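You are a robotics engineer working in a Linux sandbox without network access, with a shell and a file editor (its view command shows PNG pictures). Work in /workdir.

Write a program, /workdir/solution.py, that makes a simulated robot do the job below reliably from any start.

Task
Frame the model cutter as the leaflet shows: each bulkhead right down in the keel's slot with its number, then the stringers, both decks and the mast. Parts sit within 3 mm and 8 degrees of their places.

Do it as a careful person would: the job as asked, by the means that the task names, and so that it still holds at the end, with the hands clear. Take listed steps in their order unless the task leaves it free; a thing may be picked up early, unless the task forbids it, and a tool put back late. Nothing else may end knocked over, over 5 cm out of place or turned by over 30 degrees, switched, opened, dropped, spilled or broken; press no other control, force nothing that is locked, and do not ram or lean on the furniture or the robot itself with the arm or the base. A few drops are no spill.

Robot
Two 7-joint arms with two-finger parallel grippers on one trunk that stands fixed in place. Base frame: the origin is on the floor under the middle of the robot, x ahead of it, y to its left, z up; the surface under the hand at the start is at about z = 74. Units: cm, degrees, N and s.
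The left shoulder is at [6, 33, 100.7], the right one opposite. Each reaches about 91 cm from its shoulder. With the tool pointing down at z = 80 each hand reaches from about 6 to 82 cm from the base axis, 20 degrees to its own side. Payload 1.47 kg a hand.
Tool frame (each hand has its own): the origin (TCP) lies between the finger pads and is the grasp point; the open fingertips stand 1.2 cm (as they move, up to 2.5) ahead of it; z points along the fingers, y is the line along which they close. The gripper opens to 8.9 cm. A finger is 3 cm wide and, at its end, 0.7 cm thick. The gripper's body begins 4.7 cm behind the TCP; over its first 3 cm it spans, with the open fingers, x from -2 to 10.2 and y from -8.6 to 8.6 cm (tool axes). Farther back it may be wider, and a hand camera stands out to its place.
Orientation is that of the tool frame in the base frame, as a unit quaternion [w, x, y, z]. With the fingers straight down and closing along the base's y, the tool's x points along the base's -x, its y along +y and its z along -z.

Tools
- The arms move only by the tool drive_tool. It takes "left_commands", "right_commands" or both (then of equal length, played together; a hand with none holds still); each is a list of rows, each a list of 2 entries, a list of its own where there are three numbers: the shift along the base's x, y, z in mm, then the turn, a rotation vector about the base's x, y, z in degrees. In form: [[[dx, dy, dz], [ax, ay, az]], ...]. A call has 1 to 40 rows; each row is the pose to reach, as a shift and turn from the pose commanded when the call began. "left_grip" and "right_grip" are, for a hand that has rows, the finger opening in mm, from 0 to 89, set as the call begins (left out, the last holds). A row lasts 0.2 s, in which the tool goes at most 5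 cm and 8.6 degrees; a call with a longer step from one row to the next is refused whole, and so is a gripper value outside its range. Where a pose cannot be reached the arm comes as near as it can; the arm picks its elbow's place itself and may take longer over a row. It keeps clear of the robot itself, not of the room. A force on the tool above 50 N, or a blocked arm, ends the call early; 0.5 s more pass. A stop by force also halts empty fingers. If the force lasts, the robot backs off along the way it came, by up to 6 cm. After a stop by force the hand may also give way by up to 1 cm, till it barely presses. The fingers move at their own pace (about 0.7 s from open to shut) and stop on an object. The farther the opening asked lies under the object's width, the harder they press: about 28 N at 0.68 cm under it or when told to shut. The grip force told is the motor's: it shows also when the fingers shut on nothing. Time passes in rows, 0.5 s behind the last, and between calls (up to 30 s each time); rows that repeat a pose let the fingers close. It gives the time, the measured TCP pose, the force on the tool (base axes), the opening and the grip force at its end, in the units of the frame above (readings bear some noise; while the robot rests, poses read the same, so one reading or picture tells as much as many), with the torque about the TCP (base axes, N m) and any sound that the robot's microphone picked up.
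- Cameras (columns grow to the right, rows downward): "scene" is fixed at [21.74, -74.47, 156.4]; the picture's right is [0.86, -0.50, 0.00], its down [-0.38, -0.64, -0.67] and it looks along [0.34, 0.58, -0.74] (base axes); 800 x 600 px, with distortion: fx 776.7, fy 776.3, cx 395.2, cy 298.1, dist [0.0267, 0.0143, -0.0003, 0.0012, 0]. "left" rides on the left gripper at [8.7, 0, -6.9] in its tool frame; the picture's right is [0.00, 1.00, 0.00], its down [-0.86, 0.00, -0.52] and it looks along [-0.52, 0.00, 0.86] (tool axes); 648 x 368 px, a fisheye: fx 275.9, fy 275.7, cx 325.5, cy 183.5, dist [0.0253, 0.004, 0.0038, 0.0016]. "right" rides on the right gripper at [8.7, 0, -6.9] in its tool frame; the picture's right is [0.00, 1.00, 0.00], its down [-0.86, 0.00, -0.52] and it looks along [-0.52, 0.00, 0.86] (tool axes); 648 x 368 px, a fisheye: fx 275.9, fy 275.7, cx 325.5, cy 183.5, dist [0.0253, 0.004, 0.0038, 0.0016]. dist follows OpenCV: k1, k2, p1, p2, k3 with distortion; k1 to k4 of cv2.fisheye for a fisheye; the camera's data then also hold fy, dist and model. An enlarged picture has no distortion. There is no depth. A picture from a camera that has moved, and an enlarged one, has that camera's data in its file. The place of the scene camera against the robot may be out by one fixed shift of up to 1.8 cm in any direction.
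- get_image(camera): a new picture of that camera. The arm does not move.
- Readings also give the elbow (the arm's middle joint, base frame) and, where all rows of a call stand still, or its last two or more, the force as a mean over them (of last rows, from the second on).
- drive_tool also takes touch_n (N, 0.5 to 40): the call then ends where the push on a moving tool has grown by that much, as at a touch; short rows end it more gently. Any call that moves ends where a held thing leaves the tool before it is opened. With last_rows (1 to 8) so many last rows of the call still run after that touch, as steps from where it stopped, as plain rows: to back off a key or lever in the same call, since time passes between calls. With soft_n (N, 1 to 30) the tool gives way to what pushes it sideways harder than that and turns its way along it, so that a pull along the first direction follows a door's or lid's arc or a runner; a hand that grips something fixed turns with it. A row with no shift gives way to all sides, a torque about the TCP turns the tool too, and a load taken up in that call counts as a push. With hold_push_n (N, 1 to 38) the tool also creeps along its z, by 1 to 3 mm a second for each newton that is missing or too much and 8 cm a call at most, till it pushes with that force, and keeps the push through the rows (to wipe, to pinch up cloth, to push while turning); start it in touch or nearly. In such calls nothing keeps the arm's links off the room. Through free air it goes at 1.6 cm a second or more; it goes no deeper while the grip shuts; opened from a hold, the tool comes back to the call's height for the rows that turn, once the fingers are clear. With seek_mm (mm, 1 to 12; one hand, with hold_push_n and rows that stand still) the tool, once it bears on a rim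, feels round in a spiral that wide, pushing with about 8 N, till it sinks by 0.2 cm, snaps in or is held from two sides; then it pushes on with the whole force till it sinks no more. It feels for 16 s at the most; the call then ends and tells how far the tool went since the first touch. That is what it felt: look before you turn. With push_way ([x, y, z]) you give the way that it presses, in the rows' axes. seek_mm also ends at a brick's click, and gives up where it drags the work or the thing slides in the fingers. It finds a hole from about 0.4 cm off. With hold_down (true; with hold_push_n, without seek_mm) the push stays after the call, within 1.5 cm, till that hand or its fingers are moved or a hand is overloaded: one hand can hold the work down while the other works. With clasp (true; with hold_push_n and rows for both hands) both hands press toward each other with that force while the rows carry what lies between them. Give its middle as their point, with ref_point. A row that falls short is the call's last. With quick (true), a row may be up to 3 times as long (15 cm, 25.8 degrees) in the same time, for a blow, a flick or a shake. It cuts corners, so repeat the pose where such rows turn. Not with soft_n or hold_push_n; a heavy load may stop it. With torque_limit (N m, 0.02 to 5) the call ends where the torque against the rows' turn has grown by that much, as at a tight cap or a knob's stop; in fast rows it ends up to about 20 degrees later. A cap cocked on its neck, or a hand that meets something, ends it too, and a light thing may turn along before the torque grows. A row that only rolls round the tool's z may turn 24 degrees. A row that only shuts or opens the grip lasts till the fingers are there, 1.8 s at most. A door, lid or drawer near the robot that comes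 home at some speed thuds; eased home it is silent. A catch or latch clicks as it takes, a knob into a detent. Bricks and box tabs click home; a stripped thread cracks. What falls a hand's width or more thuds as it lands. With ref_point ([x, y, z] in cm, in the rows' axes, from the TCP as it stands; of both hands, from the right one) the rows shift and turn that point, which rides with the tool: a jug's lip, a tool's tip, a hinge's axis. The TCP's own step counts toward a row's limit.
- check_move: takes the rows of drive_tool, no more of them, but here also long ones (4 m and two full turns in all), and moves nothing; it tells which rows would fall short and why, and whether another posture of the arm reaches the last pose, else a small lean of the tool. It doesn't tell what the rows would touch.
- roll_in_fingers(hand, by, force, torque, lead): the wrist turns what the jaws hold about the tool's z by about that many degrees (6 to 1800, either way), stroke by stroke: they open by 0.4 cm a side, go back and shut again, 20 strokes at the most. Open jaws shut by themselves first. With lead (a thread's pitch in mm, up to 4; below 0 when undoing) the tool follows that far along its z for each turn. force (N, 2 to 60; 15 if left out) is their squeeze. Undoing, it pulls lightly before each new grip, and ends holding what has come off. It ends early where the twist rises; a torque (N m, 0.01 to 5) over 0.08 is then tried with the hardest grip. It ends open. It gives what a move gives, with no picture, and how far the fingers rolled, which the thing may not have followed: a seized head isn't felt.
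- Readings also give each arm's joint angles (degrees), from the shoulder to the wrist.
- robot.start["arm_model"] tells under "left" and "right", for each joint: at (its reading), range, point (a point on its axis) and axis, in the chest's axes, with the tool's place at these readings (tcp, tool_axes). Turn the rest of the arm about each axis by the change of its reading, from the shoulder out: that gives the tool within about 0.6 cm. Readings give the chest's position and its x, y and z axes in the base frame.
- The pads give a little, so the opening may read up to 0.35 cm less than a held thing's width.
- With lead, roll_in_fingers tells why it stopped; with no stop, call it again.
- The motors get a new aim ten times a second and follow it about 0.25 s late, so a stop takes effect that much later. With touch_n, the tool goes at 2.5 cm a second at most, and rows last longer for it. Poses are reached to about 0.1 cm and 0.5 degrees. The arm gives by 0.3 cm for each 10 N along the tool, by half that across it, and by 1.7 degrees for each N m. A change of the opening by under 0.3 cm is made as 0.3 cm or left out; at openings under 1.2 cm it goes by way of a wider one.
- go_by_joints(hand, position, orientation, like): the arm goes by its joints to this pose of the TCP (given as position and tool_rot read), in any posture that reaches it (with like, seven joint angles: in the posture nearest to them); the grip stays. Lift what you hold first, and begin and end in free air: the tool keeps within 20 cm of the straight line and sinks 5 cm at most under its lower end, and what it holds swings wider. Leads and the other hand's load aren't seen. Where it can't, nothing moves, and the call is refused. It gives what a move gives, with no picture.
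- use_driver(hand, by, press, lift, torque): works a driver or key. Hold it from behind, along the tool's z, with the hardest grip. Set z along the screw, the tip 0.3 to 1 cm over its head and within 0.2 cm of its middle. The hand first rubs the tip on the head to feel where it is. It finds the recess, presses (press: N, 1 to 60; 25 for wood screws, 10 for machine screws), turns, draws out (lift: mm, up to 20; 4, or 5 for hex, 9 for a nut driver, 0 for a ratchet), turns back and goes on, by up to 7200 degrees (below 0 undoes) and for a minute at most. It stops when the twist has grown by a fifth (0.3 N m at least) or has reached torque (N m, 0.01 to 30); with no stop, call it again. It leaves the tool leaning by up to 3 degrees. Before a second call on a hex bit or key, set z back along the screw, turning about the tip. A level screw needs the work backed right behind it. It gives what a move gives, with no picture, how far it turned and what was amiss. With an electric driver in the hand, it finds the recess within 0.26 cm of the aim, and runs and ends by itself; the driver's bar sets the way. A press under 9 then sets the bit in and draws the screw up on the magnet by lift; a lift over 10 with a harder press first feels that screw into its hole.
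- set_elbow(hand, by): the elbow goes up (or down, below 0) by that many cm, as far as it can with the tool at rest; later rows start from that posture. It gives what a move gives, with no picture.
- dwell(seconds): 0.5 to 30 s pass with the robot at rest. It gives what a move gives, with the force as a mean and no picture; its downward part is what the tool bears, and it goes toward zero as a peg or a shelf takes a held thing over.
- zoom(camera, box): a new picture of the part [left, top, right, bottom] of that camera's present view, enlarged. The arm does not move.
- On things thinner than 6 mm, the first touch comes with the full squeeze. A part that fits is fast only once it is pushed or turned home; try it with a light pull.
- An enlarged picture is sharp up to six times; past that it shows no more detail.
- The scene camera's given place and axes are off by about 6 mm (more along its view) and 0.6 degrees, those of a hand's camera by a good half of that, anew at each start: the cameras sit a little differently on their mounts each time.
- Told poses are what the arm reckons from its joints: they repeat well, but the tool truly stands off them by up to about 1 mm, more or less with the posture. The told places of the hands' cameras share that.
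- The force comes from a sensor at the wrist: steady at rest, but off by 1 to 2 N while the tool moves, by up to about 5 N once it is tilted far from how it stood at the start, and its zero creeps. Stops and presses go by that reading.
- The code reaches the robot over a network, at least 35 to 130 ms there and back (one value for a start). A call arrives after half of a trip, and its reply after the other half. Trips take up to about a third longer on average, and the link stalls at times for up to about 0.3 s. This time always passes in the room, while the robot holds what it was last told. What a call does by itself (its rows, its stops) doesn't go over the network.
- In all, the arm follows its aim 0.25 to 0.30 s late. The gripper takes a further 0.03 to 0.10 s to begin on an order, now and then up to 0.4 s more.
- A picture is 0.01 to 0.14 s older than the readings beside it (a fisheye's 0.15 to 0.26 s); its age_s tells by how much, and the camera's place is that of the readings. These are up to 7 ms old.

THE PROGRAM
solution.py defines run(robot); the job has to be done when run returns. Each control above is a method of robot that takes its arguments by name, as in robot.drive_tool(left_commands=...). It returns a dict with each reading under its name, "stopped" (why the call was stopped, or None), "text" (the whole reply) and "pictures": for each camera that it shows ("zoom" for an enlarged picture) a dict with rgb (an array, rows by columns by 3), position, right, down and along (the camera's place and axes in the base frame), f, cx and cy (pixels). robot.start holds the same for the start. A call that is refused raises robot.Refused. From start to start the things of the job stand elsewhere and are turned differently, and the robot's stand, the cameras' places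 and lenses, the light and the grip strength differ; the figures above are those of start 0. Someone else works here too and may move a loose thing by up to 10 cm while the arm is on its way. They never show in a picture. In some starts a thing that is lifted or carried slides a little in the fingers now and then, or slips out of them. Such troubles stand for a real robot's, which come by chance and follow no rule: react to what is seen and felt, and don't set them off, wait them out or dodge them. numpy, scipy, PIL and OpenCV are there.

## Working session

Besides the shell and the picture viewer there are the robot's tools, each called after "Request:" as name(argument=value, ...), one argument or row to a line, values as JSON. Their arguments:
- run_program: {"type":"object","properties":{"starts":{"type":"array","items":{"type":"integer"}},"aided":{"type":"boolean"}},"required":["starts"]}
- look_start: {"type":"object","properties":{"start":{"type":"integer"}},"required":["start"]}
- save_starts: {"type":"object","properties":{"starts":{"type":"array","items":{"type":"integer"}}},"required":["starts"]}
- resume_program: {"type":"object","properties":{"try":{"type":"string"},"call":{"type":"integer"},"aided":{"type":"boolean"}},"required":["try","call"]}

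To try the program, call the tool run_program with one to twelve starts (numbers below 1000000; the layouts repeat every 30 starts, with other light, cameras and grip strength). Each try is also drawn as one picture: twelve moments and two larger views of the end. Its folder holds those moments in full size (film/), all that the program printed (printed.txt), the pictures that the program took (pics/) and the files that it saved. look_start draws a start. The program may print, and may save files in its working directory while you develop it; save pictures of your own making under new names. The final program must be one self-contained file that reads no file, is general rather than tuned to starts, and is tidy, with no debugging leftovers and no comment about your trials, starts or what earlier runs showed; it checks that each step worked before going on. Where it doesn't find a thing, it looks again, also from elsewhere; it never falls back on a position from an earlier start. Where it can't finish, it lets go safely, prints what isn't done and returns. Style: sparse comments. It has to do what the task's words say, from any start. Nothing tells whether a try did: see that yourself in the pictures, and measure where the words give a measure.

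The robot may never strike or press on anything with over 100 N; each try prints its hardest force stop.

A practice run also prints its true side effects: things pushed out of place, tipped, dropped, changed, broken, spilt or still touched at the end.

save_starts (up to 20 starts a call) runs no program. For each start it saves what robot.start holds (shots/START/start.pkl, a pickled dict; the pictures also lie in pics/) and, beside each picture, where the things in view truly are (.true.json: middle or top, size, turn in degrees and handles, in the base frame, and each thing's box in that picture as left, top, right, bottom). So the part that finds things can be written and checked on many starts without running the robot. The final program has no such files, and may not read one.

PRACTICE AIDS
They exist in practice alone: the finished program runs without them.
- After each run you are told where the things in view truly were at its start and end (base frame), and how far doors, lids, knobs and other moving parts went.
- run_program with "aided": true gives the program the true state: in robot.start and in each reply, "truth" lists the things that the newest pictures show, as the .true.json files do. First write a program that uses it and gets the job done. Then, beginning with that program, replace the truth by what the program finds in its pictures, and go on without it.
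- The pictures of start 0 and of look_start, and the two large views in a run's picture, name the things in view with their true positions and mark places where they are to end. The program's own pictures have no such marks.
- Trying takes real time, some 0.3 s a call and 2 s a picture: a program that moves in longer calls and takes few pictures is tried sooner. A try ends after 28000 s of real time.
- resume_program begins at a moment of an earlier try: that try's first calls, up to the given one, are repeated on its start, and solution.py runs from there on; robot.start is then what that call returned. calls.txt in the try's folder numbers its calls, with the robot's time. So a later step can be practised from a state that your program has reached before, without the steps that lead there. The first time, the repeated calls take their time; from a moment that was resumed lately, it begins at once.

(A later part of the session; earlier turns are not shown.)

```bash
cd /workdir; cat src/e_things.py src/f_bench.py
```

```text
# ---------------------------------------------------------------- things and how they can be held

class Thing:
    """`offset` is its pose on its holder (an arm, the rack or the keel), or in the base frame if it has none."""

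    def __init__(self, name, shape):
        self.name, self.shape = name, shape
        self.cloud, self.corners = shape.surface(), shape.corners()
        self.middle = (self.corners.min(0) + self.corners.max(0)) / 2
        self.holder = self.offset = self.last_seen = None

    @property
    def pose(self):
        return self.offset if self.holder is None else self.holder.pose @ self.offset

    @property
    def centre(self):
        return apply(self.pose, self.middle)

    def put(self, pose, holder=None):
        self.holder, self.offset = holder, pose if holder is None else inverse(holder.pose) @ pose

    def lose(self):
        self.last_seen, self.holder, self.offset = self.centre, None, None


class Part(Thing):
    """`seats` are its poses on the keel. On the way in it can catch up to `mouth` above; under `slack` it drops home."""

    def __init__(self, name, shape, grips, seats, symmetries, mouth, slack=0.0):
        super().__init__(name, shape)
        self.grips = [grip for grip in grips if clearance(hand_boxes(grip.width + 0.3), grip.tool, self.cloud) > 0.05]
        self.seats, self.symmetries, self.mouth, self.slack = seats, symmetries, mouth, slack
        self.gripped, self.in_doubt, self.measured = None, False, False


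class Grip:
    """A pose of the tool in the part's frame, the width between the fingers, and how poor a hold that is."""

    def __init__(self, tool, width, cost=0.0):
        self.tool, self.width, self.cost = tool, width, cost


def grips_at(tips, approach, closing, width, leans=(0,), cost=0.0):
    """Grips whose fingers come along `approach`, or lean from it, and end at this point of the part."""
    frame = frame_of(tips, [np.cross(closing, approach), closing, approach])
    return [Grip(frame @ shift(z=-1.5 * abs(np.sin(np.radians(lean)))) @ turn(Z, flip) @ turn(Y, lean)
                 @ shift(z=-tip_length(width)), width, cost + abs(lean) / 30) for flip in (0, 180) for lean in leans]


def face_grips(shape, middle, step, depths):
    """Grips by the faces of the shape's first prism, from all round its rim."""
    frame, outline, low, high = shape.solids[0]
    hull, grips = cv2.convexHull(np.float32(outline)), []
    for angle, aside in itertools.product(range(0, 360, step), (0, 2.6, -2.6)):
        across, inward, normal = (frame @ turn(Z, angle))[:3, :3].T
        line = middle + aside * across + spread(7, 0.05)[:, None] * inward
        line = line[[cv2.pointPolygonTest(hull, point, False) >= 0 for point in apply(inverse(frame), line)[:, :2]]]
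        for depth in depths:
            if 0.05 * len(line) > depth + 0.3:
                grips += grips_at(line[0] + depth * inward, inward, normal, high - low,
                                  cost=0.7 * (3.3 - depth) + 0.6 * abs(aside))
    return grips


def edge_grips(middle, normal, closing, width, thickness):
    """Grips across a plate, by its edges."""
    return [grip for side in (normal, -normal) for depth, leans, cost in ((thickness / 2 - 0.03, (0,), 2.5),
                                                                         (1.0, (0, 20, -20, 40, -40), 1.5))
            for grip in grips_at(middle + depth * side, side, closing, width, leans, cost)]


LEANS = (0, 12, -12, 24, -24, 40, -40)
UPRIGHT = [np.eye(4), turn(Z, 180)]


def bulkhead(number):
    shape, (width, height, _) = bulkhead_shape(number), BULKHEADS[number]
    top = 0.6 if number in (2, 8) else 0
    grips = face_grips(shape, vec(0, 0, -2.7), 15, (3.3, 2.6, 1.9, 1.2))
    grips += edge_grips(vec(0, 0, (top - height) / 2), Y, Z, height + top, 0.5)
    if width < 8:
        grips += edge_grips(vec(0, 0, -1), Y, X, width, 0.5)
    seat = flat(slot_of(number), 0, DECK_LEVEL, 90)
    return Part(f"bulkhead {number}", shape, grips, [seat], UPRIGHT, height - 2.2, 1.45)


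def stringer(name):
    grips = []
    for x, side in itertools.product((2, -2, 6, -6), (1, -1)):
        grips += grips_at((x, 0, 0.7 + 0.55 * side), side * Z, Y, 0.8, LEANS, abs(x) / 3)
        grips += grips_at((x, 0.3 * side, 0.7), side * Y, Z, 1.4, LEANS, abs(x) / 3)
    seats = [shift(0, y, DECK_LEVEL - 0.7) for y in (2.8, -2.8)]
    symmetries = UPRIGHT + [about(0.7 * Z, turn(axis, 180)) for axis in (X, Y)]
    return Part(name, stringer_shape(), grips, seats, symmetries, 0.7)


def deck(name, half_outline, house, middle):
    shape = deck_shape(half_outline, house)
    grips = grips_at((house, 0, 0.45), -Z, Y, 2.8, LEANS) + grips_at((house, 0, 0.45), -Z, X, 3.7, LEANS, 0.5)
    grips += edge_grips(0.15 * Z, Z, X, 2 * half_outline[-1][0], 0.3) + face_grips(shape, 0.15 * Z, 30, (2.0, 1.2))
    return Part(name, shape, grips, [shift(middle, 0, DECK_LEVEL)], [np.eye(4)], 0.6)


def mast():
    symmetries, grips = [turn(Z, yaw) for yaw in range(0, 360, 45)], []
    for outward, closing, _ in [symmetry[:3, :3].T for symmetry in symmetries]:
        grips += grips_at((0, 0, 9.3), -Z, closing, 0.8, (0, 12, 24, 40))
        for height, depth in itertools.product((7.5, 10, 4.5), (0.33, 1.2)):
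            grips += grips_at(height * Z - depth * outward, -outward, closing, 0.8, (0, 25, -25, 45, -45),
                              2 - depth + abs(height - 7.5) / 4)
    return Part("mast", mast_shape(), grips, [shift(-2, 0, 7.0)], symmetries, 1.6)


def together(things, edges=False):
    shape = Shape()
    for thing in things:
        shape.add(thing.shape, thing.pose, edges)
    return shape


def level(pose, z=TABLE):
    return flat(pose[0, 3], pose[1, 3], z, heading(pose[:3, 0]))


def around(point, distance):
    return point + distance * np.r_[np.eye(3), -np.eye(3)]


def clearance(boxes, pose, points):
    """How far the nearest of the points is from boxes that are given in the frame `pose`."""
    local = apply(inverse(pose), points)
    local = local[np.all((local > boxes[:, 0].min(0) - 3) & (local < boxes[:, 1].max(0) + 3), 1), None]
    return np.maximum(boxes[:, 0] - local, local - boxes[:, 1]).max(2).min(initial=3)


def separation(boxes, pose, other_boxes, other_pose):
    """How far apart two sets of boxes are, at the least."""
    ours, theirs = pose[:3, :3].T, other_pose[:3, :3].T
    axes = np.r_[ours, theirs, np.cross(ours[:, None], theirs).reshape(9, 3)]
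    axes = unit(axes[np.linalg.norm(axes, axis=1) > 1e-3])
    apart = np.abs((apply(pose, boxes.mean(1))[:, None] - apply(other_pose, other_boxes.mean(1))) @ axes.T)
    spans = (np.ptp(boxes, axis=1) @ np.abs(ours @ axes.T))[:, None] + np.ptp(other_boxes, axis=1) @ np.abs(theirs @ axes.T)
    return (apart - spans / 2).max(2).min()


def box_corners(boxes):
    return np.stack([boxes[:, ends, range(3)] for ends in itertools.product((0, 1), repeat=3)]).reshape(-1, 3)


# ---------------------------------------------------------------- the bench, and moving about over it

CRUISE = TABLE + 17
DETOURS = sorted(itertools.product((0, 3, 7, 12), (0, 4, -4, 9, -9), (0, 7)), key=lambda way: np.abs(way).sum())


class Bench:
    def __init__(self, robot):
        readings = dict(robot.start)
        self.right, self.left = self.arms = [Arm(robot, side, readings) for side in ("right", "left")]
        self.keel, self.rack = Thing("keel", keel_shape()), Thing("rack", rack_shape())
        self.bulkheads = [bulkhead(number) for number in BULKHEADS]
        self.stringers = [stringer("first stringer"), stringer("second stringer")]
        self.decks = [deck("fore deck", [(-3.7, 0.8), (-1.1, 2.5), (3.7, 3.8)], 1.75, -14.9),
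                      deck("aft deck", [(-3.5, 4.4), (1.3, 3.4), (3.5, 2.6)], -1.55, 14.7)]
        self.mast = mast()
        self.parts = self.bulkheads + self.stringers + self.decks + [self.mast]

    def other(self, arm):
        return self.left if arm is self.right else self.right

    def nearer_arm(self, point):
        return min(self.arms, key=lambda arm: np.linalg.norm(point - arm.shoulder) - 15 * (arm is self.right))

    def known(self, *but):
        return [thing for thing in [self.keel, self.rack] + self.parts if thing.offset is not None and thing not in but]

    def on(self, holder):
        return [part for part in self.parts if part.holder is holder]

    def obstacles(self, *but):
        standing = [thing for thing in self.known(*but) if thing.holder not in self.arms]
        return np.concatenate([np.zeros((0, 3))] + [apply(thing.pose, thing.cloud) for thing in standing])

    def scenery(self, arm, *but):
        """All that can hide something from this arm's camera, as one shape."""
        other = self.other(arm)
        return together(self.known(*but)).add(blocks(hand_boxes(other.opening)), other.pose)

    def outline(self, arm):
        """The hand and its load as boxes in the tool frame."""
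        loads = [apply(part.offset, part.corners) for part in self.on(arm)]
        return np.concatenate([hand_boxes(arm.opening)] + [[(load.min(0), load.max(0))] for load in loads])

    def overreach(self, points):
        """How far the points go into the room behind the keel, where the leaflets stand."""
        if self.keel.offset is None:
            return -np.inf
        return np.max(points[..., 0] - self.keel.pose[0, 3] - 12 - 0.45 * (points[..., 2] - TABLE))

    def aloft(self, points):
        """Whether the points are over whatever else may stand on the bench."""
        return points[:, 2].min() > CRUISE - 3.5 and self.overreach(points) < 1.5

    def room(self, arm, pose, points):
        """How far the hand and its load would be, at this pose, from the points and from the other hand."""
        boxes, other = self.outline(arm), self.other(arm)
        return min(clearance(boxes, pose, points), separation(boxes, pose, self.outline(other), other.pose))

    def gates(self, arm, pose, points):
        """Poses in free air with a straight way to this one, and the arm's postures there; the nearest first."""
        corners = apply(pose, box_corners(self.outline(arm)))
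        lift, inward = max(CRUISE - corners[:, 2].min(), 0), unit((arm.shoulder - pose[:3, 3]) * (1, 1, 0))
        tight = min(self.room(arm, pose, points) - 0.05, 0.8)
        for up, nearer, back in DETOURS:
            move = (lift + up) * Z + nearer * inward - back * pose[:3, 2]
            move -= max(self.overreach(corners + move) + 0.5, 0) * X
            gate = shift(*move) @ pose
            if self.room(arm, gate, points) > 2:
                angles = arm.angles if gap(gate, arm.aim)[0] < 0.1 and pose is arm.aim else arm.chain.posture(gate)
                if angles is not None and all(self.room(arm, shift(*share * move) @ pose, points) >= tight
                                              for share in np.linspace(0.15, 0.9, 6)):
                    yield gate, angles

    def route(self, arm, goal):
        """Two gates with a free swing between them."""
        points, corners = self.obstacles(), box_corners(self.outline(arm))
        ends = self.gates(arm, arm.aim, points), self.gates(arm, goal, points)
        starts, stops = [], []
        for count in (1, 3, 12):
            starts += itertools.islice(ends[0], count)
            stops += itertools.islice(ends[1], count)
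            for (start, first), (stop, last) in itertools.product(starts, stops):
                path = (arm.chain.forward(first + share * (last - first))[0] for share in np.linspace(0.04, 0.96, 24))
                if all(self.aloft(apply(pose, corners)) and self.room(arm, pose, points) > 1.8 for pose in path):
                    return start, stop, last
        raise Trouble(f"there is no free way for the {arm.side} arm")

    def travel(self, arm, goal):
        """Takes the hand and its load to the pose, over everything on the bench."""
        distance, angle = gap(arm.aim, goal)
        if distance < 2 and angle < 10:
            stopped = arm.move(goal, touch_n=10)
        else:
            start, stop, angles = self.route(arm, goal)
            stopped = gap(start, arm.aim)[0] > 0.1 and arm.move(start, settle=0)
            stopped = stopped or arm.swing(stop, angles) or arm.move(goal)
        if stopped or gap(arm.pose, goal)[0] > 0.5:
            raise Trouble(f"the {arm.side} arm did not get to its goal: {stopped}")

    def park(self, arm):
        rest = shift(38, np.sign(arm.shoulder[1]) * 44, TABLE + 34) @ downward(180)
        if gap(arm.pose, rest)[0] > 2:
            self.travel(arm, rest)

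    def take_turn(self, arm):
        if not self.on(self.other(arm)):
            self.park(self.other(arm))

    def viewpoint(self, arm, point, distance, yaws, lean=0):
        """Brings the camera to face the point, with the first of these yaws that the arm can take."""
        self.take_turn(arm)
        if arm.opening < 8.5 and not self.on(arm):
            arm.grip(8.9)
        outward, points = unit((point - arm.shoulder) * (1, 1, 0)), self.obstacles()
        corners, tries = box_corners(self.outline(arm)), 0
        for tilt, yaw in itertools.product((0, 12, -12, 24, 36), yaws):
            pose = arm.facing(point, distance, turn(np.cross(outward, Z), tilt) @ downward(yaw, lean))
            if tries < 3 and self.aloft(apply(pose, corners)) and self.room(arm, pose, points) > 2 and arm.reaches(pose):
                try:
                    self.travel(arm, pose)
                    return True
                except Trouble as trouble:
                    note('viewpoint', trouble)  # dev
                    tries += 1
        return False
```

```bash
cd /workdir; cat src/g_survey.py src/h_plan.py
```

```text
# ---------------------------------------------------------------- finding things

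AREA = ((18, 88), (-58, 32))
SPOTS = [(52, -14), (40, -14), (54, -40), (40, -38), (70, -40), (52, 14), (40, 12), (68, 14), (64, -14)]
SOCKET = shift(19, 4.8, 0.8)


def nearest_first(spots, point):
    return [tuple(point[:2])] + sorted(spots, key=lambda spot: np.hypot(*(spot - point[:2])))


def squared(part, pose):
    """The pose without the slight tilt that a fit leaves in a part which lies flat."""
    if len(part.symmetries) > 4:
        pose = pose @ turn(Z, heading(pose[2]))
    axes = np.r_[pose[:3, :3].T, -pose[:3, :3].T]
    upright = axes[axes[:, 2].argmax()]
    return about(apply(pose, part.middle), swivel(upright, Z)) @ pose if angle_between(upright, Z) < 2 else pose


class Surveyor(Bench):
    def body(self, arm, thing):
        """The thing with all that stands on it, in its own frame, and the rest of the bench."""
        riders = self.on(thing)
        shape = Shape().add(thing.shape)
        for part in riders:
            shape.add(part.shape, part.offset, edges=thing is self.rack)
        return shape, self.scenery(arm, thing, *riders)

    def spot(self, arm, view, thing):
        """Searches a wide picture for a thing that stands on the table. Gives a place worth a closer look, if any."""
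        shape, others = self.body(arm, thing)
        corners, loose = thing.corners, (0.5, 0.5, 0.3, 0.5, 0.5, 3)
        ends = [corners[side * corners[:, 0] > 0.8 * np.max(side * corners[:, 0])] for side in (-1, 1)]
        moves = lattice(spread(1.2, 0.3), spread(0.9, 0.3), 0, 0, 0, (-2, 0, 2))
        found = []
        for score, pose in sweep(view, thing.shape, shift(z=TABLE), AREA, others):
            if score > 0.3 and not others.hides(apply(pose, [thing.middle]), pose[:3, 3] + 1.5 * Z)[0]:
                pose = fit([view], shape, nearby(view, shape, pose, moves, others, 1)[0], loose, others, (4, 2))
                share = support([view], shape, pose, others)[0]
                note(' spot', thing.name, score, share, show(pose))  # dev
                if share > 0.35:
                    found.append((score if thing is self.rack else share, pose))
        for _, pose in sorted(found, key=first_item, reverse=True)[:1 if thing is self.rack else 2]:
            if min(view.shows(apply(pose, end)).mean() for end in ends) < 0.6:
                return pose[:3, 3]
            small = np.ptp(view.project(apply(pose, corners)), axis=0).max() < 220
            views = [arm.look(apply(pose, corners)) if small else view]
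            pose = fit(views, shape, pose, loose, others)
            if support(views, shape, pose, others, 1.2)[0] > (0.45 if thing is self.rack else 0.72):
                thing.put(level(pose))
                break
        return None

    def hunt(self, things, near=None):
        """Looks for the things from one place over the bench after another."""
        for thing in things:
            thing.offset = None
        spots = SPOTS if near is None else nearest_first(SPOTS, near)
        queue = [(spot, yaws, True) for yaws in ((180,), (90, -90)) for spot in spots]
        while queue:
            spot, yaws, planned = queue.pop(0)
            point = vec(spot[0], spot[1], TABLE)
            arm = self.nearer_arm(point)
            if self.viewpoint(arm, point, 40 if 180 in yaws else 33, yaws, -25):
                view = arm.look()
                hints = [self.spot(arm, view, thing) for thing in things if thing.offset is None]
                if all(thing.offset is not None for thing in things):
                    return
                queue[:0] = [(hint, yaws, False) for hint in hints if hint is not None and planned][:1]
        raise Trouble("cannot find the " + " and the ".join(thing.name for thing in things if thing.offset is None))

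    def calibrate(self, arm):
        """Finds how the camera sits on its hand from pictures of the keel taken all round."""
        for _ in range(3):
            ends = apply(self.keel.pose, [(-11, 0, 4), (11, 0, 4)])
            point = min(ends, key=lambda end: np.linalg.norm(end - arm.shoulder))
            bearing = heading(point - arm.shoulder) + 180
            found = []
            for yaw in (bearing - 135, bearing - 45, bearing + 45, bearing + 135):
                if self.viewpoint(arm, point, 27, (yaw, yaw + 20, yaw - 20)):
                    view, (shape, others) = arm.look(around(point, 10)), self.body(arm, self.keel)
                    moves = lattice(spread(1.6, 0.1), spread(1.6, 0.1), (-0.5, 0, 0.5), 0, 0, 0)
                    share, pose = match(view, shape, level(self.keel.pose), moves, (1, 1, 1, 1, 1, 2), others)
                    if share > 0.6:
                        found.append((view, pose))
            if len(found) >= 3:
                mount, pose, miss = hand_eye(found, self.keel.shape, level(self.keel.pose))
                note('calibrate', arm.side, len(found), miss)  # dev
                if miss < 0.15:
                    arm.mount[:] = mount
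                    return self.keel.put(pose)
            self.hunt([self.keel], self.keel.centre)
        raise Trouble(f"the {arm.side} camera's pictures of the keel do not agree")

    def read_rack(self):
        """Tells by their outlines which bulkhead stands where, and at which end the mast is."""
        stands = [shift(x, y, 0.8) for x in (-11.8, 0, 11.8) for y in (-4.8, 0, 4.8)]
        scores, poses, masts = np.zeros((9, 9)), {}, []
        for column, yaw in enumerate((180, None, 0)):
            point = apply(self.rack.pose @ stands[3 * column + 1], (0 if yaw is None else 2 - yaw / 45, 0, 4))
            arm, across = self.nearer_arm(point), heading(self.rack.pose[:3, 1])
            if not self.viewpoint(arm, point, 28, sorted((across, across + 180), key=lambda yaw: -abs(wrap(yaw)))):
                return False
            view, rack = arm.look(around(point, 10)), together([self.rack])
            moves, freedom = lattice(spread(1.5, 0.1), spread(1.2, 0.1), 0, 0, 0, 0), (0.3, 0.3, 0.05, 0.5, 0.5, 2)
            for k, (j, part) in itertools.product(range(3 * column, 3 * column + 3), enumerate(self.bulkheads)):
                guess = self.rack.pose @ stands[k] @ shift(z=BULKHEADS[j + 1][1])
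                scores[k, j], poses[k, j] = match(view, part.shape, guess, moves, freedom, rack, 1)
            if yaw is not None:
                guess = self.rack.pose @ turn(Z, yaw) @ SOCKET
                masts.append(match(view, self.mast.shape, guess, moves, freedom[:5] + (0,), rack) + (yaw,))
        rows, columns = linear_sum_assignment(-scores)
        share, _, yaw = max(masts, key=first_item)
        note('rack', scores[rows, columns], columns + 1, share)  # dev
        if min(scores[rows, columns].min(), share) < 0.55:
            return False
        found = [apply(inverse(self.rack.pose), poses[k, j][:3, 3])[:2] for k, j in zip(rows, columns)]
        self.rack.put(self.rack.pose @ overlay([stand[:2, 3] for stand in stands], found) @ turn(Z, yaw))
        for k, j in zip(rows, columns):
            self.bulkheads[j].put(level(poses[k, j], TABLE + 0.8 + BULKHEADS[j + 1][1]), self.rack)
        self.mast.put(self.rack.pose @ SOCKET, self.rack)
        return True

    def survey(self):
        self.hunt([self.keel])
        for arm in (self.left, self.right):
            self.calibrate(arm)
        for aside in (None, 0, 4, -4):
            self.hunt([self.rack], None if aside is None else self.rack.centre + aside)
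            if self.read_rack():
                return self.hunt(self.stringers + self.decks)
        raise Trouble("cannot tell the bulkheads apart")

    def views_round(self, point, distance, reach, yaws):
        """Pictures of a place from several sides, with the edges of all known things left out."""
        arm, views = self.nearer_arm(point), []
        for yaw in yaws:
            if self.viewpoint(arm, point, distance, (yaw, yaw + 25, yaw - 25)):
                views.append(arm.look(around(point, reach)))
                views[-1].blank(together(self.known(), edges=True))
        return views

    def search(self, part):
        """Finds a part that may lie any way round, beginning where it was last seen."""
        grid = itertools.product(np.arange(28, 80, 15), np.arange(-48, 30, 15))
        for spot in nearest_first(list(grid), part.last_seen):
            point, others = vec(*spot, TABLE + 3), together(self.known())
            views = self.views_round(point, 32, 12, (180, 60, -60))
            for _, pose in recognise(views, part.shape, part.symmetries, point, others)[:1]:
                note('recognised', part.name, support(views, part.shape, pose, others, 1.5), show(pose))  # dev
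                if support(views, part.shape, pose, others, 1.5)[0] < 0.45:
                    continue
                close = self.views_round(apply(pose, part.middle), 27, 1 + np.ptp(part.corners) / 2, (120, 0, -120))
                pose = fit(close or views, part.shape, pose, (0.3, 0.3, 0.3, 4, 4, 4), others, (10, 5, 3, 2))
                note('confirmed', support(close or views, part.shape, pose, others, 1.5), show(pose))  # dev
                if support(close or views, part.shape, pose, others, 1.5)[0] > 0.45:
                    return part.put(squared(part, pose))
        raise Trouble(f"cannot find the {part.name}")


# ---------------------------------------------------------------- choosing grips

HOVER = 8.0
GAPE = 1.3
RELEASE = 0.8
MEETINGS = [(44, 4), (44, -12), (54, 4)]


def tilt(pose):
    return angle_between(pose[:3, 2], -Z)


def closing_boxes(width, gape):
    return np.r_[hand_boxes(width), hand_boxes(min(width + gape, 8.9))]


class Plan:
    """The ways in which a part can get to its place, from where it lies or from the hand that has it."""

    def __init__(self, bench, part):
        self.bench, self.part, self.points = bench, part, bench.obstacles(part)
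        filled = [apply(other.offset, other.middle) for other in bench.on(bench.keel) if other is not part]
        self.places = [seat @ symmetry for seat in part.seats for symmetry in part.symmetries
                       if all(np.linalg.norm(apply(seat, part.middle) - middle) > 1 for middle in filled)]
        self.margin = 0.02 if part.holder in bench.arms else 0.08
        for name in ("can_take", "drop", "finishers"):
            setattr(self, name, functools.lru_cache(None)(getattr(self, name)))

    def strain(self, arm, pose):
        """How awkward a pose is: leaning, far back, with the camera outward, or on the other arm's side."""
        position = pose[:3, 3]
        outward = pose[:3, 0] @ unit(position - self.bench.keel.pose[:3, 3] + 10 * X)
        return (tilt(pose) / 20 + 0.4 * outward + max(self.bench.overreach(position) + 3, 0) / 2
                + 0.5 * (arm is not self.bench.nearer_arm(position)))

    def free(self, boxes, pose, margin, beyond=0.0):
        corners = apply(pose, box_corners(boxes))
        return (corners[:, 2].min() > TABLE + margin and self.bench.overreach(corners) < beyond
                and clearance(boxes, pose, self.points) > margin)

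    def can_take(self, arm, grip):
        pose, beyond = self.part.pose @ grip.tool, max(self.bench.overreach(self.part.centre) + 2.5, 0)
        return (self.free(closing_boxes(grip.width, GAPE), pose @ shift(z=-0.25), 0.1, beyond)
                and self.free(hand_boxes(8.9), pose @ shift(z=-HOVER), 0.5, beyond)
                and arm.reaches(pose, pose @ shift(z=-HOVER), shift(z=HOVER) @ pose))

    def drop(self, arm, grip, k):
        """How far over the k-th place the fingers have to let go; None if that is too far or out of reach."""
        pose, boxes = self.bench.keel.pose @ self.places[k] @ grip.tool, closing_boxes(grip.width, RELEASE)

        def free(height):
            return self.free(boxes, shift(z=height) @ pose, self.margin)

        if not (all(free(self.part.slack + up) for up in (0, 2, 4)) and arm.reaches(pose, shift(z=HOVER) @ pose)):
            return None
        heights = np.r_[np.arange(self.part.slack, 0, -0.1), 0]
        return min(itertools.takewhile(free, heights))

    def endings(self, arm, grip):
        """The places at which this grip has the hand fairly upright, each with its cost."""
        poses = [(self.bench.keel.pose @ place @ grip.tool, k) for k, place in enumerate(self.places)]
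        return [(self.strain(arm, pose), k) for pose, k in poses if tilt(pose) < 62]

    def landing(self, arm, grip):
        """The best place for a part held like this and the height to let go at, or None."""
        for _, k in sorted(self.endings(arm, grip)):
            if self.drop(arm, grip, k) is not None:
                return self.places[k], self.drop(arm, grip, k)
        return None

    def finishers(self, arm):
        """The best grips with which this arm can fit the part."""
        ways = [(grip.cost + min(ends)[0], grip) for grip in self.part.grips if (ends := self.endings(arm, grip))]
        return list(itertools.islice((grip for _, grip in sorted(ways, key=first_item) if self.landing(arm, grip)), 40))

    def first_grip(self):
        """The arm and the grip to pick the part up with, or None. One that needs no handover comes first."""
        takes = [(grip.cost + self.strain(arm, pose), arm, grip) for grip in self.part.grips for arm in self.bench.arms
                 if tilt(pose := self.part.pose @ grip.tool) < 62]
        direct = [(cost + more, arm, grip, k) for cost, arm, grip in takes for more, k in self.endings(arm, grip)]
        for _, arm, grip, k in sorted(direct, key=first_item):
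            if self.can_take(arm, grip) and self.drop(arm, grip, k) is not None:
                return arm, grip
        ways = (way for _, *way in sorted(takes, key=first_item) if self.can_take(*way))
        ways = list(itertools.islice(ways, 24))
        for hops, (arm, grip) in itertools.product((1, 2), ways):
            if self.handover(arm, grip, hops):
                return arm, grip
        return None

    def handover(self, giver, held, hops):
        """The other hand's grip and a pose of the part for passing it on, if that many handovers lead to its place."""
        taker = self.bench.other(giver)
        grips = self.finishers(taker) if hops == 1 else sorted(self.part.grips, key=lambda grip: grip.cost)
        giving = closing_boxes(held.width, GAPE)
        for grip in grips:
            if (separation(giving, held.tool, closing_boxes(grip.width, GAPE), grip.tool) > 0.35
                    and separation(giving, held.tool, hand_boxes(8.9), grip.tool @ shift(z=-HOVER)) > 1
                    and (hops == 1 or self.handover(taker, grip, 1))):
                meeting = self.meeting({giver: held, taker: grip})
                if meeting is not None:
                    return grip, meeting
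        return None

    def meeting(self, grips):
        """A pose of the part in free air at which each arm can have its grip, or None."""
        right, left = (apply(grips[arm].tool, -20 * Z) for arm in self.bench.arms)
        facing, ways = swivel(left - right, Y) @ shift(*-self.part.middle), []
        for roll, yaw in itertools.product(range(0, 360, 30), (0, 25, -25)):
            pose = turn(Z, yaw) @ turn(Y, roll) @ facing
            tilts = [tilt(pose @ grip.tool) for grip in grips.values()]
            if max(tilts) < 100:
                ways += [(sum(tilts) / 30 + abs(yaw) / 40 + height / 6 + k, shift(*spot, TABLE + height) @ pose)
                         for k, spot in enumerate(MEETINGS) for height in (17, 23, 30)]
        load, hand = np.array([(self.part.corners.min(0), self.part.corners.max(0))]), hand_boxes(8.9)
        for _, pose in sorted(ways, key=first_item)[:80]:
            tools = [(arm, pose @ grip.tool, pose @ grip.tool @ shift(z=-HOVER)) for arm, grip in grips.items()]
            if (self.free(load, pose, 2.5) and all(self.free(hand, tool, 2.5) for _, tool, _ in tools)
                    and all(self.bench.aloft(apply(tool, box_corners(hand))) for _, tool, _ in tools)
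                    and all(arm.reaches(*poses) for arm, *poses in tools)):
                return pose
        return None
```

```bash
cd /workdir; cat src/i_build.py dev/rec.py dev/e9.py dev/mock.py dev/t.py
```

```text
# ---------------------------------------------------------------- building

NUDGES = np.r_[[(0, 0)], circle(0, 0, 0.15, 4), circle(0, 0, 0.28, 6)]


class Builder(Surveyor):
    def refit(self, arm, view, thing, play):
        """The support for the keel or the rack within `play` of where it was, and its pose in this picture."""
        shape, others = self.body(arm, thing)
        moves = lattice(spread(play, 0.1), spread(play, 0.1), 0, 0, 0, 0)
        return match(view, shape, level(thing.pose), moves, (0.3, 0.3, 0.05, 0.1, 0.1, 1), others)

    def locate(self, arm, part):
        """Corrects the pose of a part that should be in front of the open hand; tells whether it is there."""
        view = arm.look(part.centre + 1.2 * (apply(part.pose, part.corners) - part.centre))
        frame = turned(shift(*part.centre), arm.pose) if part.holder in self.arms else shift(*part.centre)
        play, offset = 0.4 if part.in_doubt else 1, inverse(frame) @ part.pose
        moves = lattice(spread(play, 0.1), spread(play, 0.1), 0, 0, 0, (0,) if part.in_doubt else (-3, 0, 3))
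        share, frame = match(view, Shape().add(part.shape, offset), frame, moves, (0.3, 0.3, 0.03, 0.3, 0.3, 2),
                             self.scenery(arm, part))
        note('locate', part.name, share, show(inverse(part.pose) @ frame @ offset))  # dev
        LOG[-1].update(part=frame @ offset, name=part.name)  # dev
        if share > 0.5:
            part.put(frame @ offset, part.holder)
        return share > 0.5

    def grasp(self, arm, part, grip):
        """Closes the hand on the part, from HOVER in front of it. It backs out again if that does not work."""
        goal, gape = part.pose @ grip.tool, min(grip.width + GAPE, 8.9)
        stopped = arm.move(goal @ shift(z=-3), settle=0, opening=gape, touch_n=5)
        if not stopped and arm.move(goal @ shift(z=0.1), pace=0.2, touch_n=4):
            stopped = (inverse(goal) @ arm.pose)[2, 3] < -0.6
            arm.move(arm.aim @ shift(z=min(tip_length(gape) - tip_length(grip.width), 0) - 0.04), pace=0.2)
        stopped = stopped or arm.grip(0)
        error = inverse(arm.pose) @ goal
        note('grasp', stopped, grip.width, arm.opening, show(error), arm.force)  # dev
        if stopped or not max(0.15, grip.width - 0.4) < arm.opening < grip.width + 0.25:
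            arm.grip(gape)
            arm.move(goal @ shift(z=-HOVER), pace=1)
            grip.cost += 2
            return False
        part.holder, part.offset = arm, shift(error[0, 3], 0, error[2, 3]) @ inverse(grip.tool)
        part.gripped, part.measured = part.offset, False
        return True

    def pick(self, part, arm, grip):
        self.take_turn(arm)
        self.travel(arm, part.pose @ grip.tool @ shift(z=-HOVER))
        arm.grip(8.9)
        if not (self.locate(arm, part) and self.grasp(arm, part, grip)):
            part.lose()
            raise Trouble(f"the {part.name} is not as it was")
        stopped = arm.move(shift(z=HOVER) @ arm.aim, pace=0.7, settle=0)
        if stopped:
            raise Trouble(f"the {part.name} was not lifted: {stopped}")

    def steady(self, arm, view, part):
        """Refits a held part in its own hand's picture; tells whether it is still held as it was."""
        if not arm.holding:
            raise Trouble(f"the {part.name} has slipped out")
        held, down, freedom = Shape().add(part.shape, part.gripped), -arm.pose[2, :3], (0.05, 0.05, 0.1, 0.3, 1, 0.3)
        tool = nearby(view, held, arm.pose, lattice(0, spread(0.2, 0.02), 0, 0, 0, 0), count=1)[0]
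        slides = [np.r_[slide * down + x * X, 0, 0, 0] for slide in np.arange(-0.3, 2.5, 0.04) for x in spread(0.2, 0.05)]
        share, tool = settle(view, held, tool, slides, freedom)
        note('held', part.name, share, show(inverse(arm.pose) @ tool))  # dev
        LOG[-1].update(part=tool @ part.gripped, name=part.name)  # dev
        if share < 0.45 or gap(tool, arm.pose)[0] > 0.2:
            return False
        part.put(tool @ part.gripped, arm)
        return True

    def measure(self, arm, part):
        """Finds how a part lies in the fingers, with the other hand's camera looking at it from the side."""
        helper, hand = self.other(arm), blocks(hand_boxes(arm.opening))

        def merit(yaw):
            eye = (helper.facing(part.centre, 28, downward(yaw, 22)) @ helper.eye)[:3, 3]
            shown = ~hand.hides(apply(part.offset, part.cloud[::5]), apply(inverse(arm.pose), eye))
            ray = unit(part.centre - eye)
            return shown.mean() * (0.3 + abs(ray @ arm.pose[:3, 1])) + 0.3 * ray @ unit(part.centre - helper.shoulder)

        yaws = sorted(heading(arm.pose[:3, 1]) + np.arange(0, 360, 30), key=merit, reverse=True)
        for choice in (yaws[:4], yaws[2:7]):
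            if not self.viewpoint(helper, part.centre, 28, choice, 22):
                continue
            own, side = (hand.look(around(part.centre - 2 * Z, 4 + np.ptp(part.corners) / 2)) for hand in (arm, helper))
            if not arm.holding:
                raise Trouble(f"the {part.name} has slipped out")
            (first, ours), (second, theirs) = self.refit(arm, own, self.keel, 0.4), self.refit(helper, side, self.keel, 0.4)
            if min(first, second) > 0.6:
                self.keel.put(ours)
                side.told = ours @ inverse(theirs) @ side.told
            side.screen = self.scenery(helper, part).add(side.screen)
            pads = arm.pose @ shift(z=tip_length(arm.opening) - 1)
            held, found = Shape().add(part.shape, inverse(pads) @ arm.pose @ part.gripped), []
            for angle in sorted(spread(48, 3), key=abs):
                pose = pads @ turn(Y, angle)
                moves = lattice(spread(1.2, 0.15), 0, spread(1.8, 0.15), 0, 0, 0) + np.r_[-pose[2, :3] * (1, 0, 1), 0, 0, 0]
                pose = fit([side], held, nearby(side, held, pose, moves, count=1)[0], (0.3, 0.05, 0.3, 1, 3, 1))
                found.append((evidence([side], held, pose, None), pose))
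            poses = [fit([own, side], held, pose, (0.3, 0.1, 0.3, 1, 2, 1))
                     for _, pose in sorted(found, key=first_item, reverse=True)[:4]]
            pose = max(poses, key=lambda pose: evidence([own, side], held, pose, None))
            note('measure', part.name, first, second, show(inverse(ours) @ theirs), support([own], held, pose), support([side], held, pose), show(inverse(pads) @ pose))  # dev
            LOG[-1].update(part=pose @ inverse(pads) @ arm.pose @ part.gripped, name=part.name, told=side.told)  # dev
            LOG[-2].update(part=LOG[-1]['part'], name=part.name)  # dev
            if support([side], held, pose, None, 1.5)[0] > 0.5:
                part.put(pose @ inverse(pads) @ arm.pose @ part.gripped, arm)
                part.gripped, part.in_doubt, part.measured = part.offset, False, True
                return
        part.in_doubt = False
        raise Trouble(f"cannot see how the {part.name} lies in the fingers")

    def hand_over(self, part, giver, grip, meeting):
        taker = self.other(giver)
        self.park(taker)
        self.travel(giver, meeting @ inverse(part.offset))
        if not self.steady(giver, giver.look(apply(part.pose, part.corners)), part) and not part.measured:
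            return self.measure(giver, part)
        part.in_doubt = True
        self.travel(taker, part.pose @ grip.tool @ shift(z=-HOVER))
        taker.grip(8.9)
        if not giver.holding:
            raise Trouble(f"the {part.name} has slipped out")
        if not (self.locate(taker, part) and self.grasp(taker, part, grip)):
            return self.measure(giver, part)
        giver.grip(giver.opening + GAPE)
        giver.move(giver.aim @ shift(z=-HOVER), pace=0.7)
        return None

    def sight(self, arm, part, place):
        """Finds the keel and the held part in one picture; tells whether the part is still held as it was."""
        view = arm.look(np.r_[apply(part.pose, part.corners), around((self.keel.pose @ place)[:3, 3], 5)])
        steady = self.steady(arm, view, part)
        share, keel = self.refit(arm, view, self.keel, 0.6)
        note('  keel', share, show(inverse(self.keel.pose) @ keel))  # dev
        LOG[-1].update(keel=keel)  # dev
        if share < 0.6:
            self.hunt([self.keel], self.keel.centre)
            raise Trouble("the keel was not where it had been")
        self.keel.put(keel)
        return steady

    def insert(self, part, arm, place, drop):
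        def over(up, nudge=(0, 0)):
            return shift(*nudge, up) @ self.keel.pose @ place @ inverse(part.offset)

        def height():
            return part.centre[2] - apply(self.keel.pose @ place, part.middle)[2]

        def back_off():
            arm.move(shift(z=HOVER - height()) @ arm.aim, pace=0.7)
            return self.measure(arm, part)

        self.take_turn(arm)
        self.travel(arm, over(HOVER))
        trusted = part.measured and not part.in_doubt
        if not (self.sight(arm, part, place) or trusted) or part.in_doubt:
            return self.measure(arm, part)
        if arm.move(over(part.mouth + 1), touch_n=5) or not (self.sight(arm, part, place) or trusted):
            return back_off()
        for nudge in NUDGES if trusted else NUDGES[:1]:
            arm.move(over(min(height() + 0.4, part.mouth + 0.6), nudge), pace=0.3, settle=1)
            stopped = arm.move(over(drop or -0.6, nudge), pace=0.13, touch_n=8)
            note('  push', nudge, drop, show(inverse(self.keel.pose @ place) @ part.pose), arm.force, bool(stopped))  # dev
            if height() < drop + 0.25 or not arm.holding:
                break
        else:
            return back_off()
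        arm.grip(max(arm.opening + RELEASE, 1.25))
        part.put(self.keel.pose @ place, self.keel)
        arm.move(arm.aim @ shift(z=2 - HOVER), pace=0.7)
        if drop:
            self.press(arm, part)
        arm.grip(8.9)
        if not self.seated(arm, arm.look(apply(part.pose, 1.3 * part.corners)), part):
            part.lose()
            raise Trouble(f"the {part.name} does not show in its place")
        return None

    def press(self, arm, part):
        """Pushes a bulkhead right down with the shut fingers."""
        top = part.pose @ shift(z=part.corners[:, 2].max() + tip_length(0))
        pose = min((top @ downward(yaw) for yaw in (0, 180)), key=lambda pose: gap(pose, arm.aim)[1])
        if gap(pose, arm.aim)[1] < 35 and arm.reaches(pose, shift(z=5) @ pose):
            arm.move(shift(z=2.5) @ pose, opening=0, touch_n=5)
            arm.move(shift(z=-0.4) @ pose, pace=0.25, touch_n=5)
            note('  press', show(inverse(pose) @ arm.pose))  # dev
            arm.move(shift(z=4) @ pose)

    def seated(self, arm, view, part):
        """Whether the picture shows the part in its place."""
        place = self.refit(arm, view, self.keel, 0.3)[1] @ part.offset
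        moves = lattice(spread(0.6, 0.05), spread(0.1, 0.05), spread(0.8, 0.1), 0, 0, 0)
        share, pose = settle(view, part.shape, place, moves, (0.05, 0.05, 0.05, 0.5, 0.5, 1), self.scenery(arm, part))
        distance, angle = gap(place, pose)
        note('SEATED', part.name, share, show(inverse(place) @ pose))  # dev
        LOG[-1].update(part=pose, name=part.name)  # dev
        return share > 0.55 and distance < 0.25 and angle < 4

    def advance(self, part):
        """Takes the next step that the part needs."""
        if part.offset is None:
            self.search(part)
            part.in_doubt = True
            for place in Plan(self, part).places:
                distance, angle = gap(self.keel.pose @ place, part.pose)
                if distance < 0.25 and angle < (25 if part is self.mast else 4):
                    part.put(self.keel.pose @ place, self.keel)
            return None
        plan, arm = Plan(self, part), part.holder
        if arm not in self.arms:
            way = plan.first_grip()
            if way is None:
                raise Trouble(f"no hand can take the {part.name}")
            note('PICK', part.name, way[0].side, way[1].cost, way[1].width, show(way[1].tool), tilt(part.pose @ way[1].tool))  # dev
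            return self.pick(part, *way)
        held = Grip(inverse(part.offset), arm.opening)
        if way := plan.landing(arm, held):
            return self.insert(part, arm, *way)
        if way := plan.handover(arm, held, 1) or plan.handover(arm, held, 2):
            note('PASS', part.name, way[0].cost, way[0].width, show(way[0].tool), show(way[1]))  # dev
            return self.hand_over(part, arm, *way)
        raise Trouble(f"the {part.name} cannot go in as it is held")

    def regroup(self, part):
        """After a mishap: notes a part that is gone and gets the hands into free air."""
        if part.holder in self.arms and not part.holder.holding:
            part.lose()
        for arm in self.arms:
            if clearance(self.outline(arm), arm.pose, self.obstacles()) < 1.5 or arm.pose[2, 3] < TABLE + 7:
                arm.move(shift(z=HOVER - 2) @ arm.aim, pace=0.7, touch_n=10)

    def fit_part(self, part):
        for _ in range(40):
            try:
                self.advance(part)
            except Trouble as trouble:
                print(f"{part.name}: {trouble}")
                note('TROUBLE', trouble)  # dev
                self.regroup(part)
            if part.holder is self.keel:
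                return True
        return False


import pickle as _pk, time as _time, sys as _sys, traceback as _tb
LOG=[]; WORLD=[]
_look=Arm.look
def _rec(self,points=None,tag=None):
    v=_look(self,points)
    f=_sys._getframe(1)
    while f.f_code.co_name.startswith('<'): f=f.f_back
    b=WORLD[0]; o=b.other(self)
    LOG.append(dict(tag=tag or f.f_code.co_name,hand=self.side,pic=v.picture,told=v.told,mount=self.mount.copy(),tool=self.pose,opening=self.opening,time=self.readings['time'],truth=self.readings.get('truth'),
        world={t.name:(t.pose,getattr(t.holder,'name',getattr(t.holder,'side',None))) for t in b.known()},other=(o.pose,o.opening),points=points))
    return v
Arm.look=_rec
def save(): _pk.dump(LOG,open('log.pkl','wb'))
np.set_printoptions(precision=2,suppress=True,linewidth=200,legacy='1.25')
def show(T): return np.r_[T[:3,3],rotvec(T)]
def _fmt(x):
    if isinstance(x,tuple): return '('+' '.join(map(_fmt,x))+')'
    if isinstance(x,np.ndarray): return '['+' '.join(f'{v:.2f}'.rstrip('0').rstrip('.') for v in x.ravel())+']'
    return f'{x:.2f}' if isinstance(x,float) else str(x)
def note(*a):
    open('notes.txt','a').write(f'[{len(LOG)-1} {WORLD[0].right.readings["time"]:.0f}] '+' '.join(map(_fmt,a))[:260]+'\n')
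def with_drops(b,drops,seed):
    """drops: {part name: [modes]}; a mode is lift, way or hover."""
    rng=np.random.default_rng(seed); travel=b.travel; grasp=b.grasp
    def let_go(arm,part,mode):
        note('DROP',part.name,mode,part.centre); arm.grip(arm.opening+1.5); arm.grip(0); raise Trouble('dropped for the test')
    def _grasp(arm,part,grip):
        ok=grasp(arm,part,grip)
        if ok and drops.get(part.name,[0])[:1]==['lift'] and b.other(arm).opening>8:
            drops[part.name].pop(0); arm.move(shift(rng.uniform(-.5,.5),rng.uniform(-.5,.5),0)@shift(z=rng.uniform(5,9))@arm.aim) if not arm.move(shift(z=3)@arm.aim) else 0; let_go(arm,part,'lift')
        return ok
    def _travel(arm,goal):
        for part in b.on(arm):
            if drops.get(part.name):
                mode=drops[part.name].pop(0)
                if mode=='way':
                    s=rng.uniform(.05,.95); a=arm.aim; g=turned(a,turn(s*rotvec(goal@inverse(a)))); g[:3,3]=a[:3,3]+s*(goal-a)[:3,3]
                    g=shift(z=CRUISE-apply(g,box_corners(b.outline(arm)))[:,2].min())@g
                    if arm.reaches(g): goal=g
                travel(arm,goal); let_go(arm,part,mode)
        return travel(arm,goal)
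    b.travel=_travel; b.grasp=_grasp
def dev_run(robot,job):
    b=Builder(robot); WORLD.append(b); t0=_time.process_time()
    try: job(b)
    except Trouble as t: print('GAVE UP',t)
    except Exception: print(_tb.format_exc()[-700:])
    finally: save(); print(len(LOG),'pics',round(_time.process_time()-t0),'s cpu')
def run(robot):
    def job(b):
        b.survey()
        seed=int(abs(b.keel.pose[0,3])*1000)
        with_drops(b,{'bulkhead 1':['way'],'bulkhead 2':['lift'],'bulkhead 3':['hover'],'bulkhead 4':['way']},seed)
        for part in b.parts[:4]:
            try:
                for _ in range(9):
                    try: b.advance(part)
                    except Trouble as t:
                        note('TROUBLE',t); b.regroup(part)
                        if str(t).startswith(('no hand','cannot find')): break
                    if part.holder is b.keel: break
            finally: save()
            if part.holder in b.arms: return
    dev_run(robot,job)
exec(open('/workdir/dev/common.py').read())
LOG=[{},{}]
VERB=False
def note(*a):
    if VERB: print(*a)
WORDS='one two three four five six seven eight nine'.split()
class Fake:
    class Refused(Exception): pass
    def __init__(s,start): s.start=pickle.load(open(f'/workdir/shots/{start}/start.pkl','rb'))
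def set_pose(arm,goal,angles=None,opening=None):
    x,y,z,w=Rotation.from_matrix(goal[:3,:3]).as_quat()
    arm.readings[arm.side+'_position']=goal[:3,3].copy(); arm.readings[arm.side+'_tool_rot']=[w,x,y,z]; arm.aim=goal
    a=angles if angles is not None else arm.chain.posture(goal)
    if a is not None: arm.readings[arm.side+'_joint angles']=a
    if opening is not None: arm.readings[arm.side+'_gripper_width']=opening
def _move(s,goal,opening=None,**k): set_pose(s,goal,opening=opening)
Arm.move=_move
Arm.swing=lambda s,goal,angles: set_pose(s,goal,angles)
def _grip(s,o): s.readings[s.side+'_gripper_width']=o
Arm.grip=_grip
def world(start):
    b=Builder(Fake(start)); T=truth(start); by=lambda n:[t for t in T if n in t['name']]
    def place(thing,t,holder=None,yaw=0):
        R=turn(Z,t['yaw']+yaw); p=shift(*t['centre'])@R@shift(*-thing.middle); p[2,3]=t['foot_top_z'][0]-thing.corners[:,2].min(); thing.put(p,holder)
    place(b.keel,by('cutter keel')[0])
    at={n:shift(x,y,0.8+BULKHEADS[n][1]) for x,col in zip((-11.8,0,11.8),((6,3,7),(1,9,2),(8,4,5))) for y,n in zip((-4.8,0,4.8),col)}
    if by('bulkhead rack'): place(b.rack,by('bulkhead rack')[0])
    else:
        n=[n for n in at if by('number '+WORDS[n-1])][0]; place(b.bulkheads[n-1],by('number '+WORDS[n-1])[0]); b.rack.put(b.bulkheads[n-1].pose@inverse(at[n]))
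    for n,p in enumerate(b.bulkheads,1): p.put(b.rack.pose@at[n],b.rack)
    b.mast.put(b.rack.pose@SOCKET,b.rack)
    for p,t in zip(b.stringers,by('stringer')): place(p,t)
    for p,n,dy in zip(b.decks,('fore deck','aft deck'),(26,-28)):
        if by(n): place(p,by(n)[0])
        else: p.put(flat(b.rack.pose[0,3],b.rack.pose[1,3]+dy,TABLE,start*50))
    def grasp(arm,part,grip):
        set_pose(arm,part.pose@grip.tool,opening=grip.width); part.holder,part.offset=arm,inverse(grip.tool); part.gripped=part.offset; part.measured=False; b.trail.append(f'{arm.side[0]}{grip.cost:.1f}/{tilt(arm.pose):.0f}'); return True
    def measure(arm,part):
        helper=b.other(arm); ok=b.viewpoint(helper,part.centre,28,sorted(heading(arm.pose[:3,1])+np.arange(0,360,30),key=lambda y:abs(wrap(y-heading(part.centre-helper.shoulder))))[:5],22)
        b.trail.append('m' if ok else 'NOVIEW'); part.in_doubt=False; part.measured=True
    b.trail=[]; b.grasp=grasp; b.measure=measure
    b.locate=b.steady=b.sight=b.seated=lambda *a:True
    return b
Arm.look=lambda s,p=None: None
def carry(b,part,n=8):
    b.trail=[]; t=time.time()
    try:
        for _ in range(n):
            b.advance(part)
            if part.holder is b.keel: break
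    except Trouble as e: b.trail.append('FAIL '+str(e))
    return ','.join(b.trail)+(f' {time.time()-t:.0f}s' if time.time()-t>5 else '')
exec(open('/workdir/dev/mock.py').read())
for s in map(int,sys.argv[1:]):
    try: b=world(s)
    except IndexError: print(s,'no truth'); continue
    print(s,' '.join(carry(b,p) for p in b.parts),flush=True)
```

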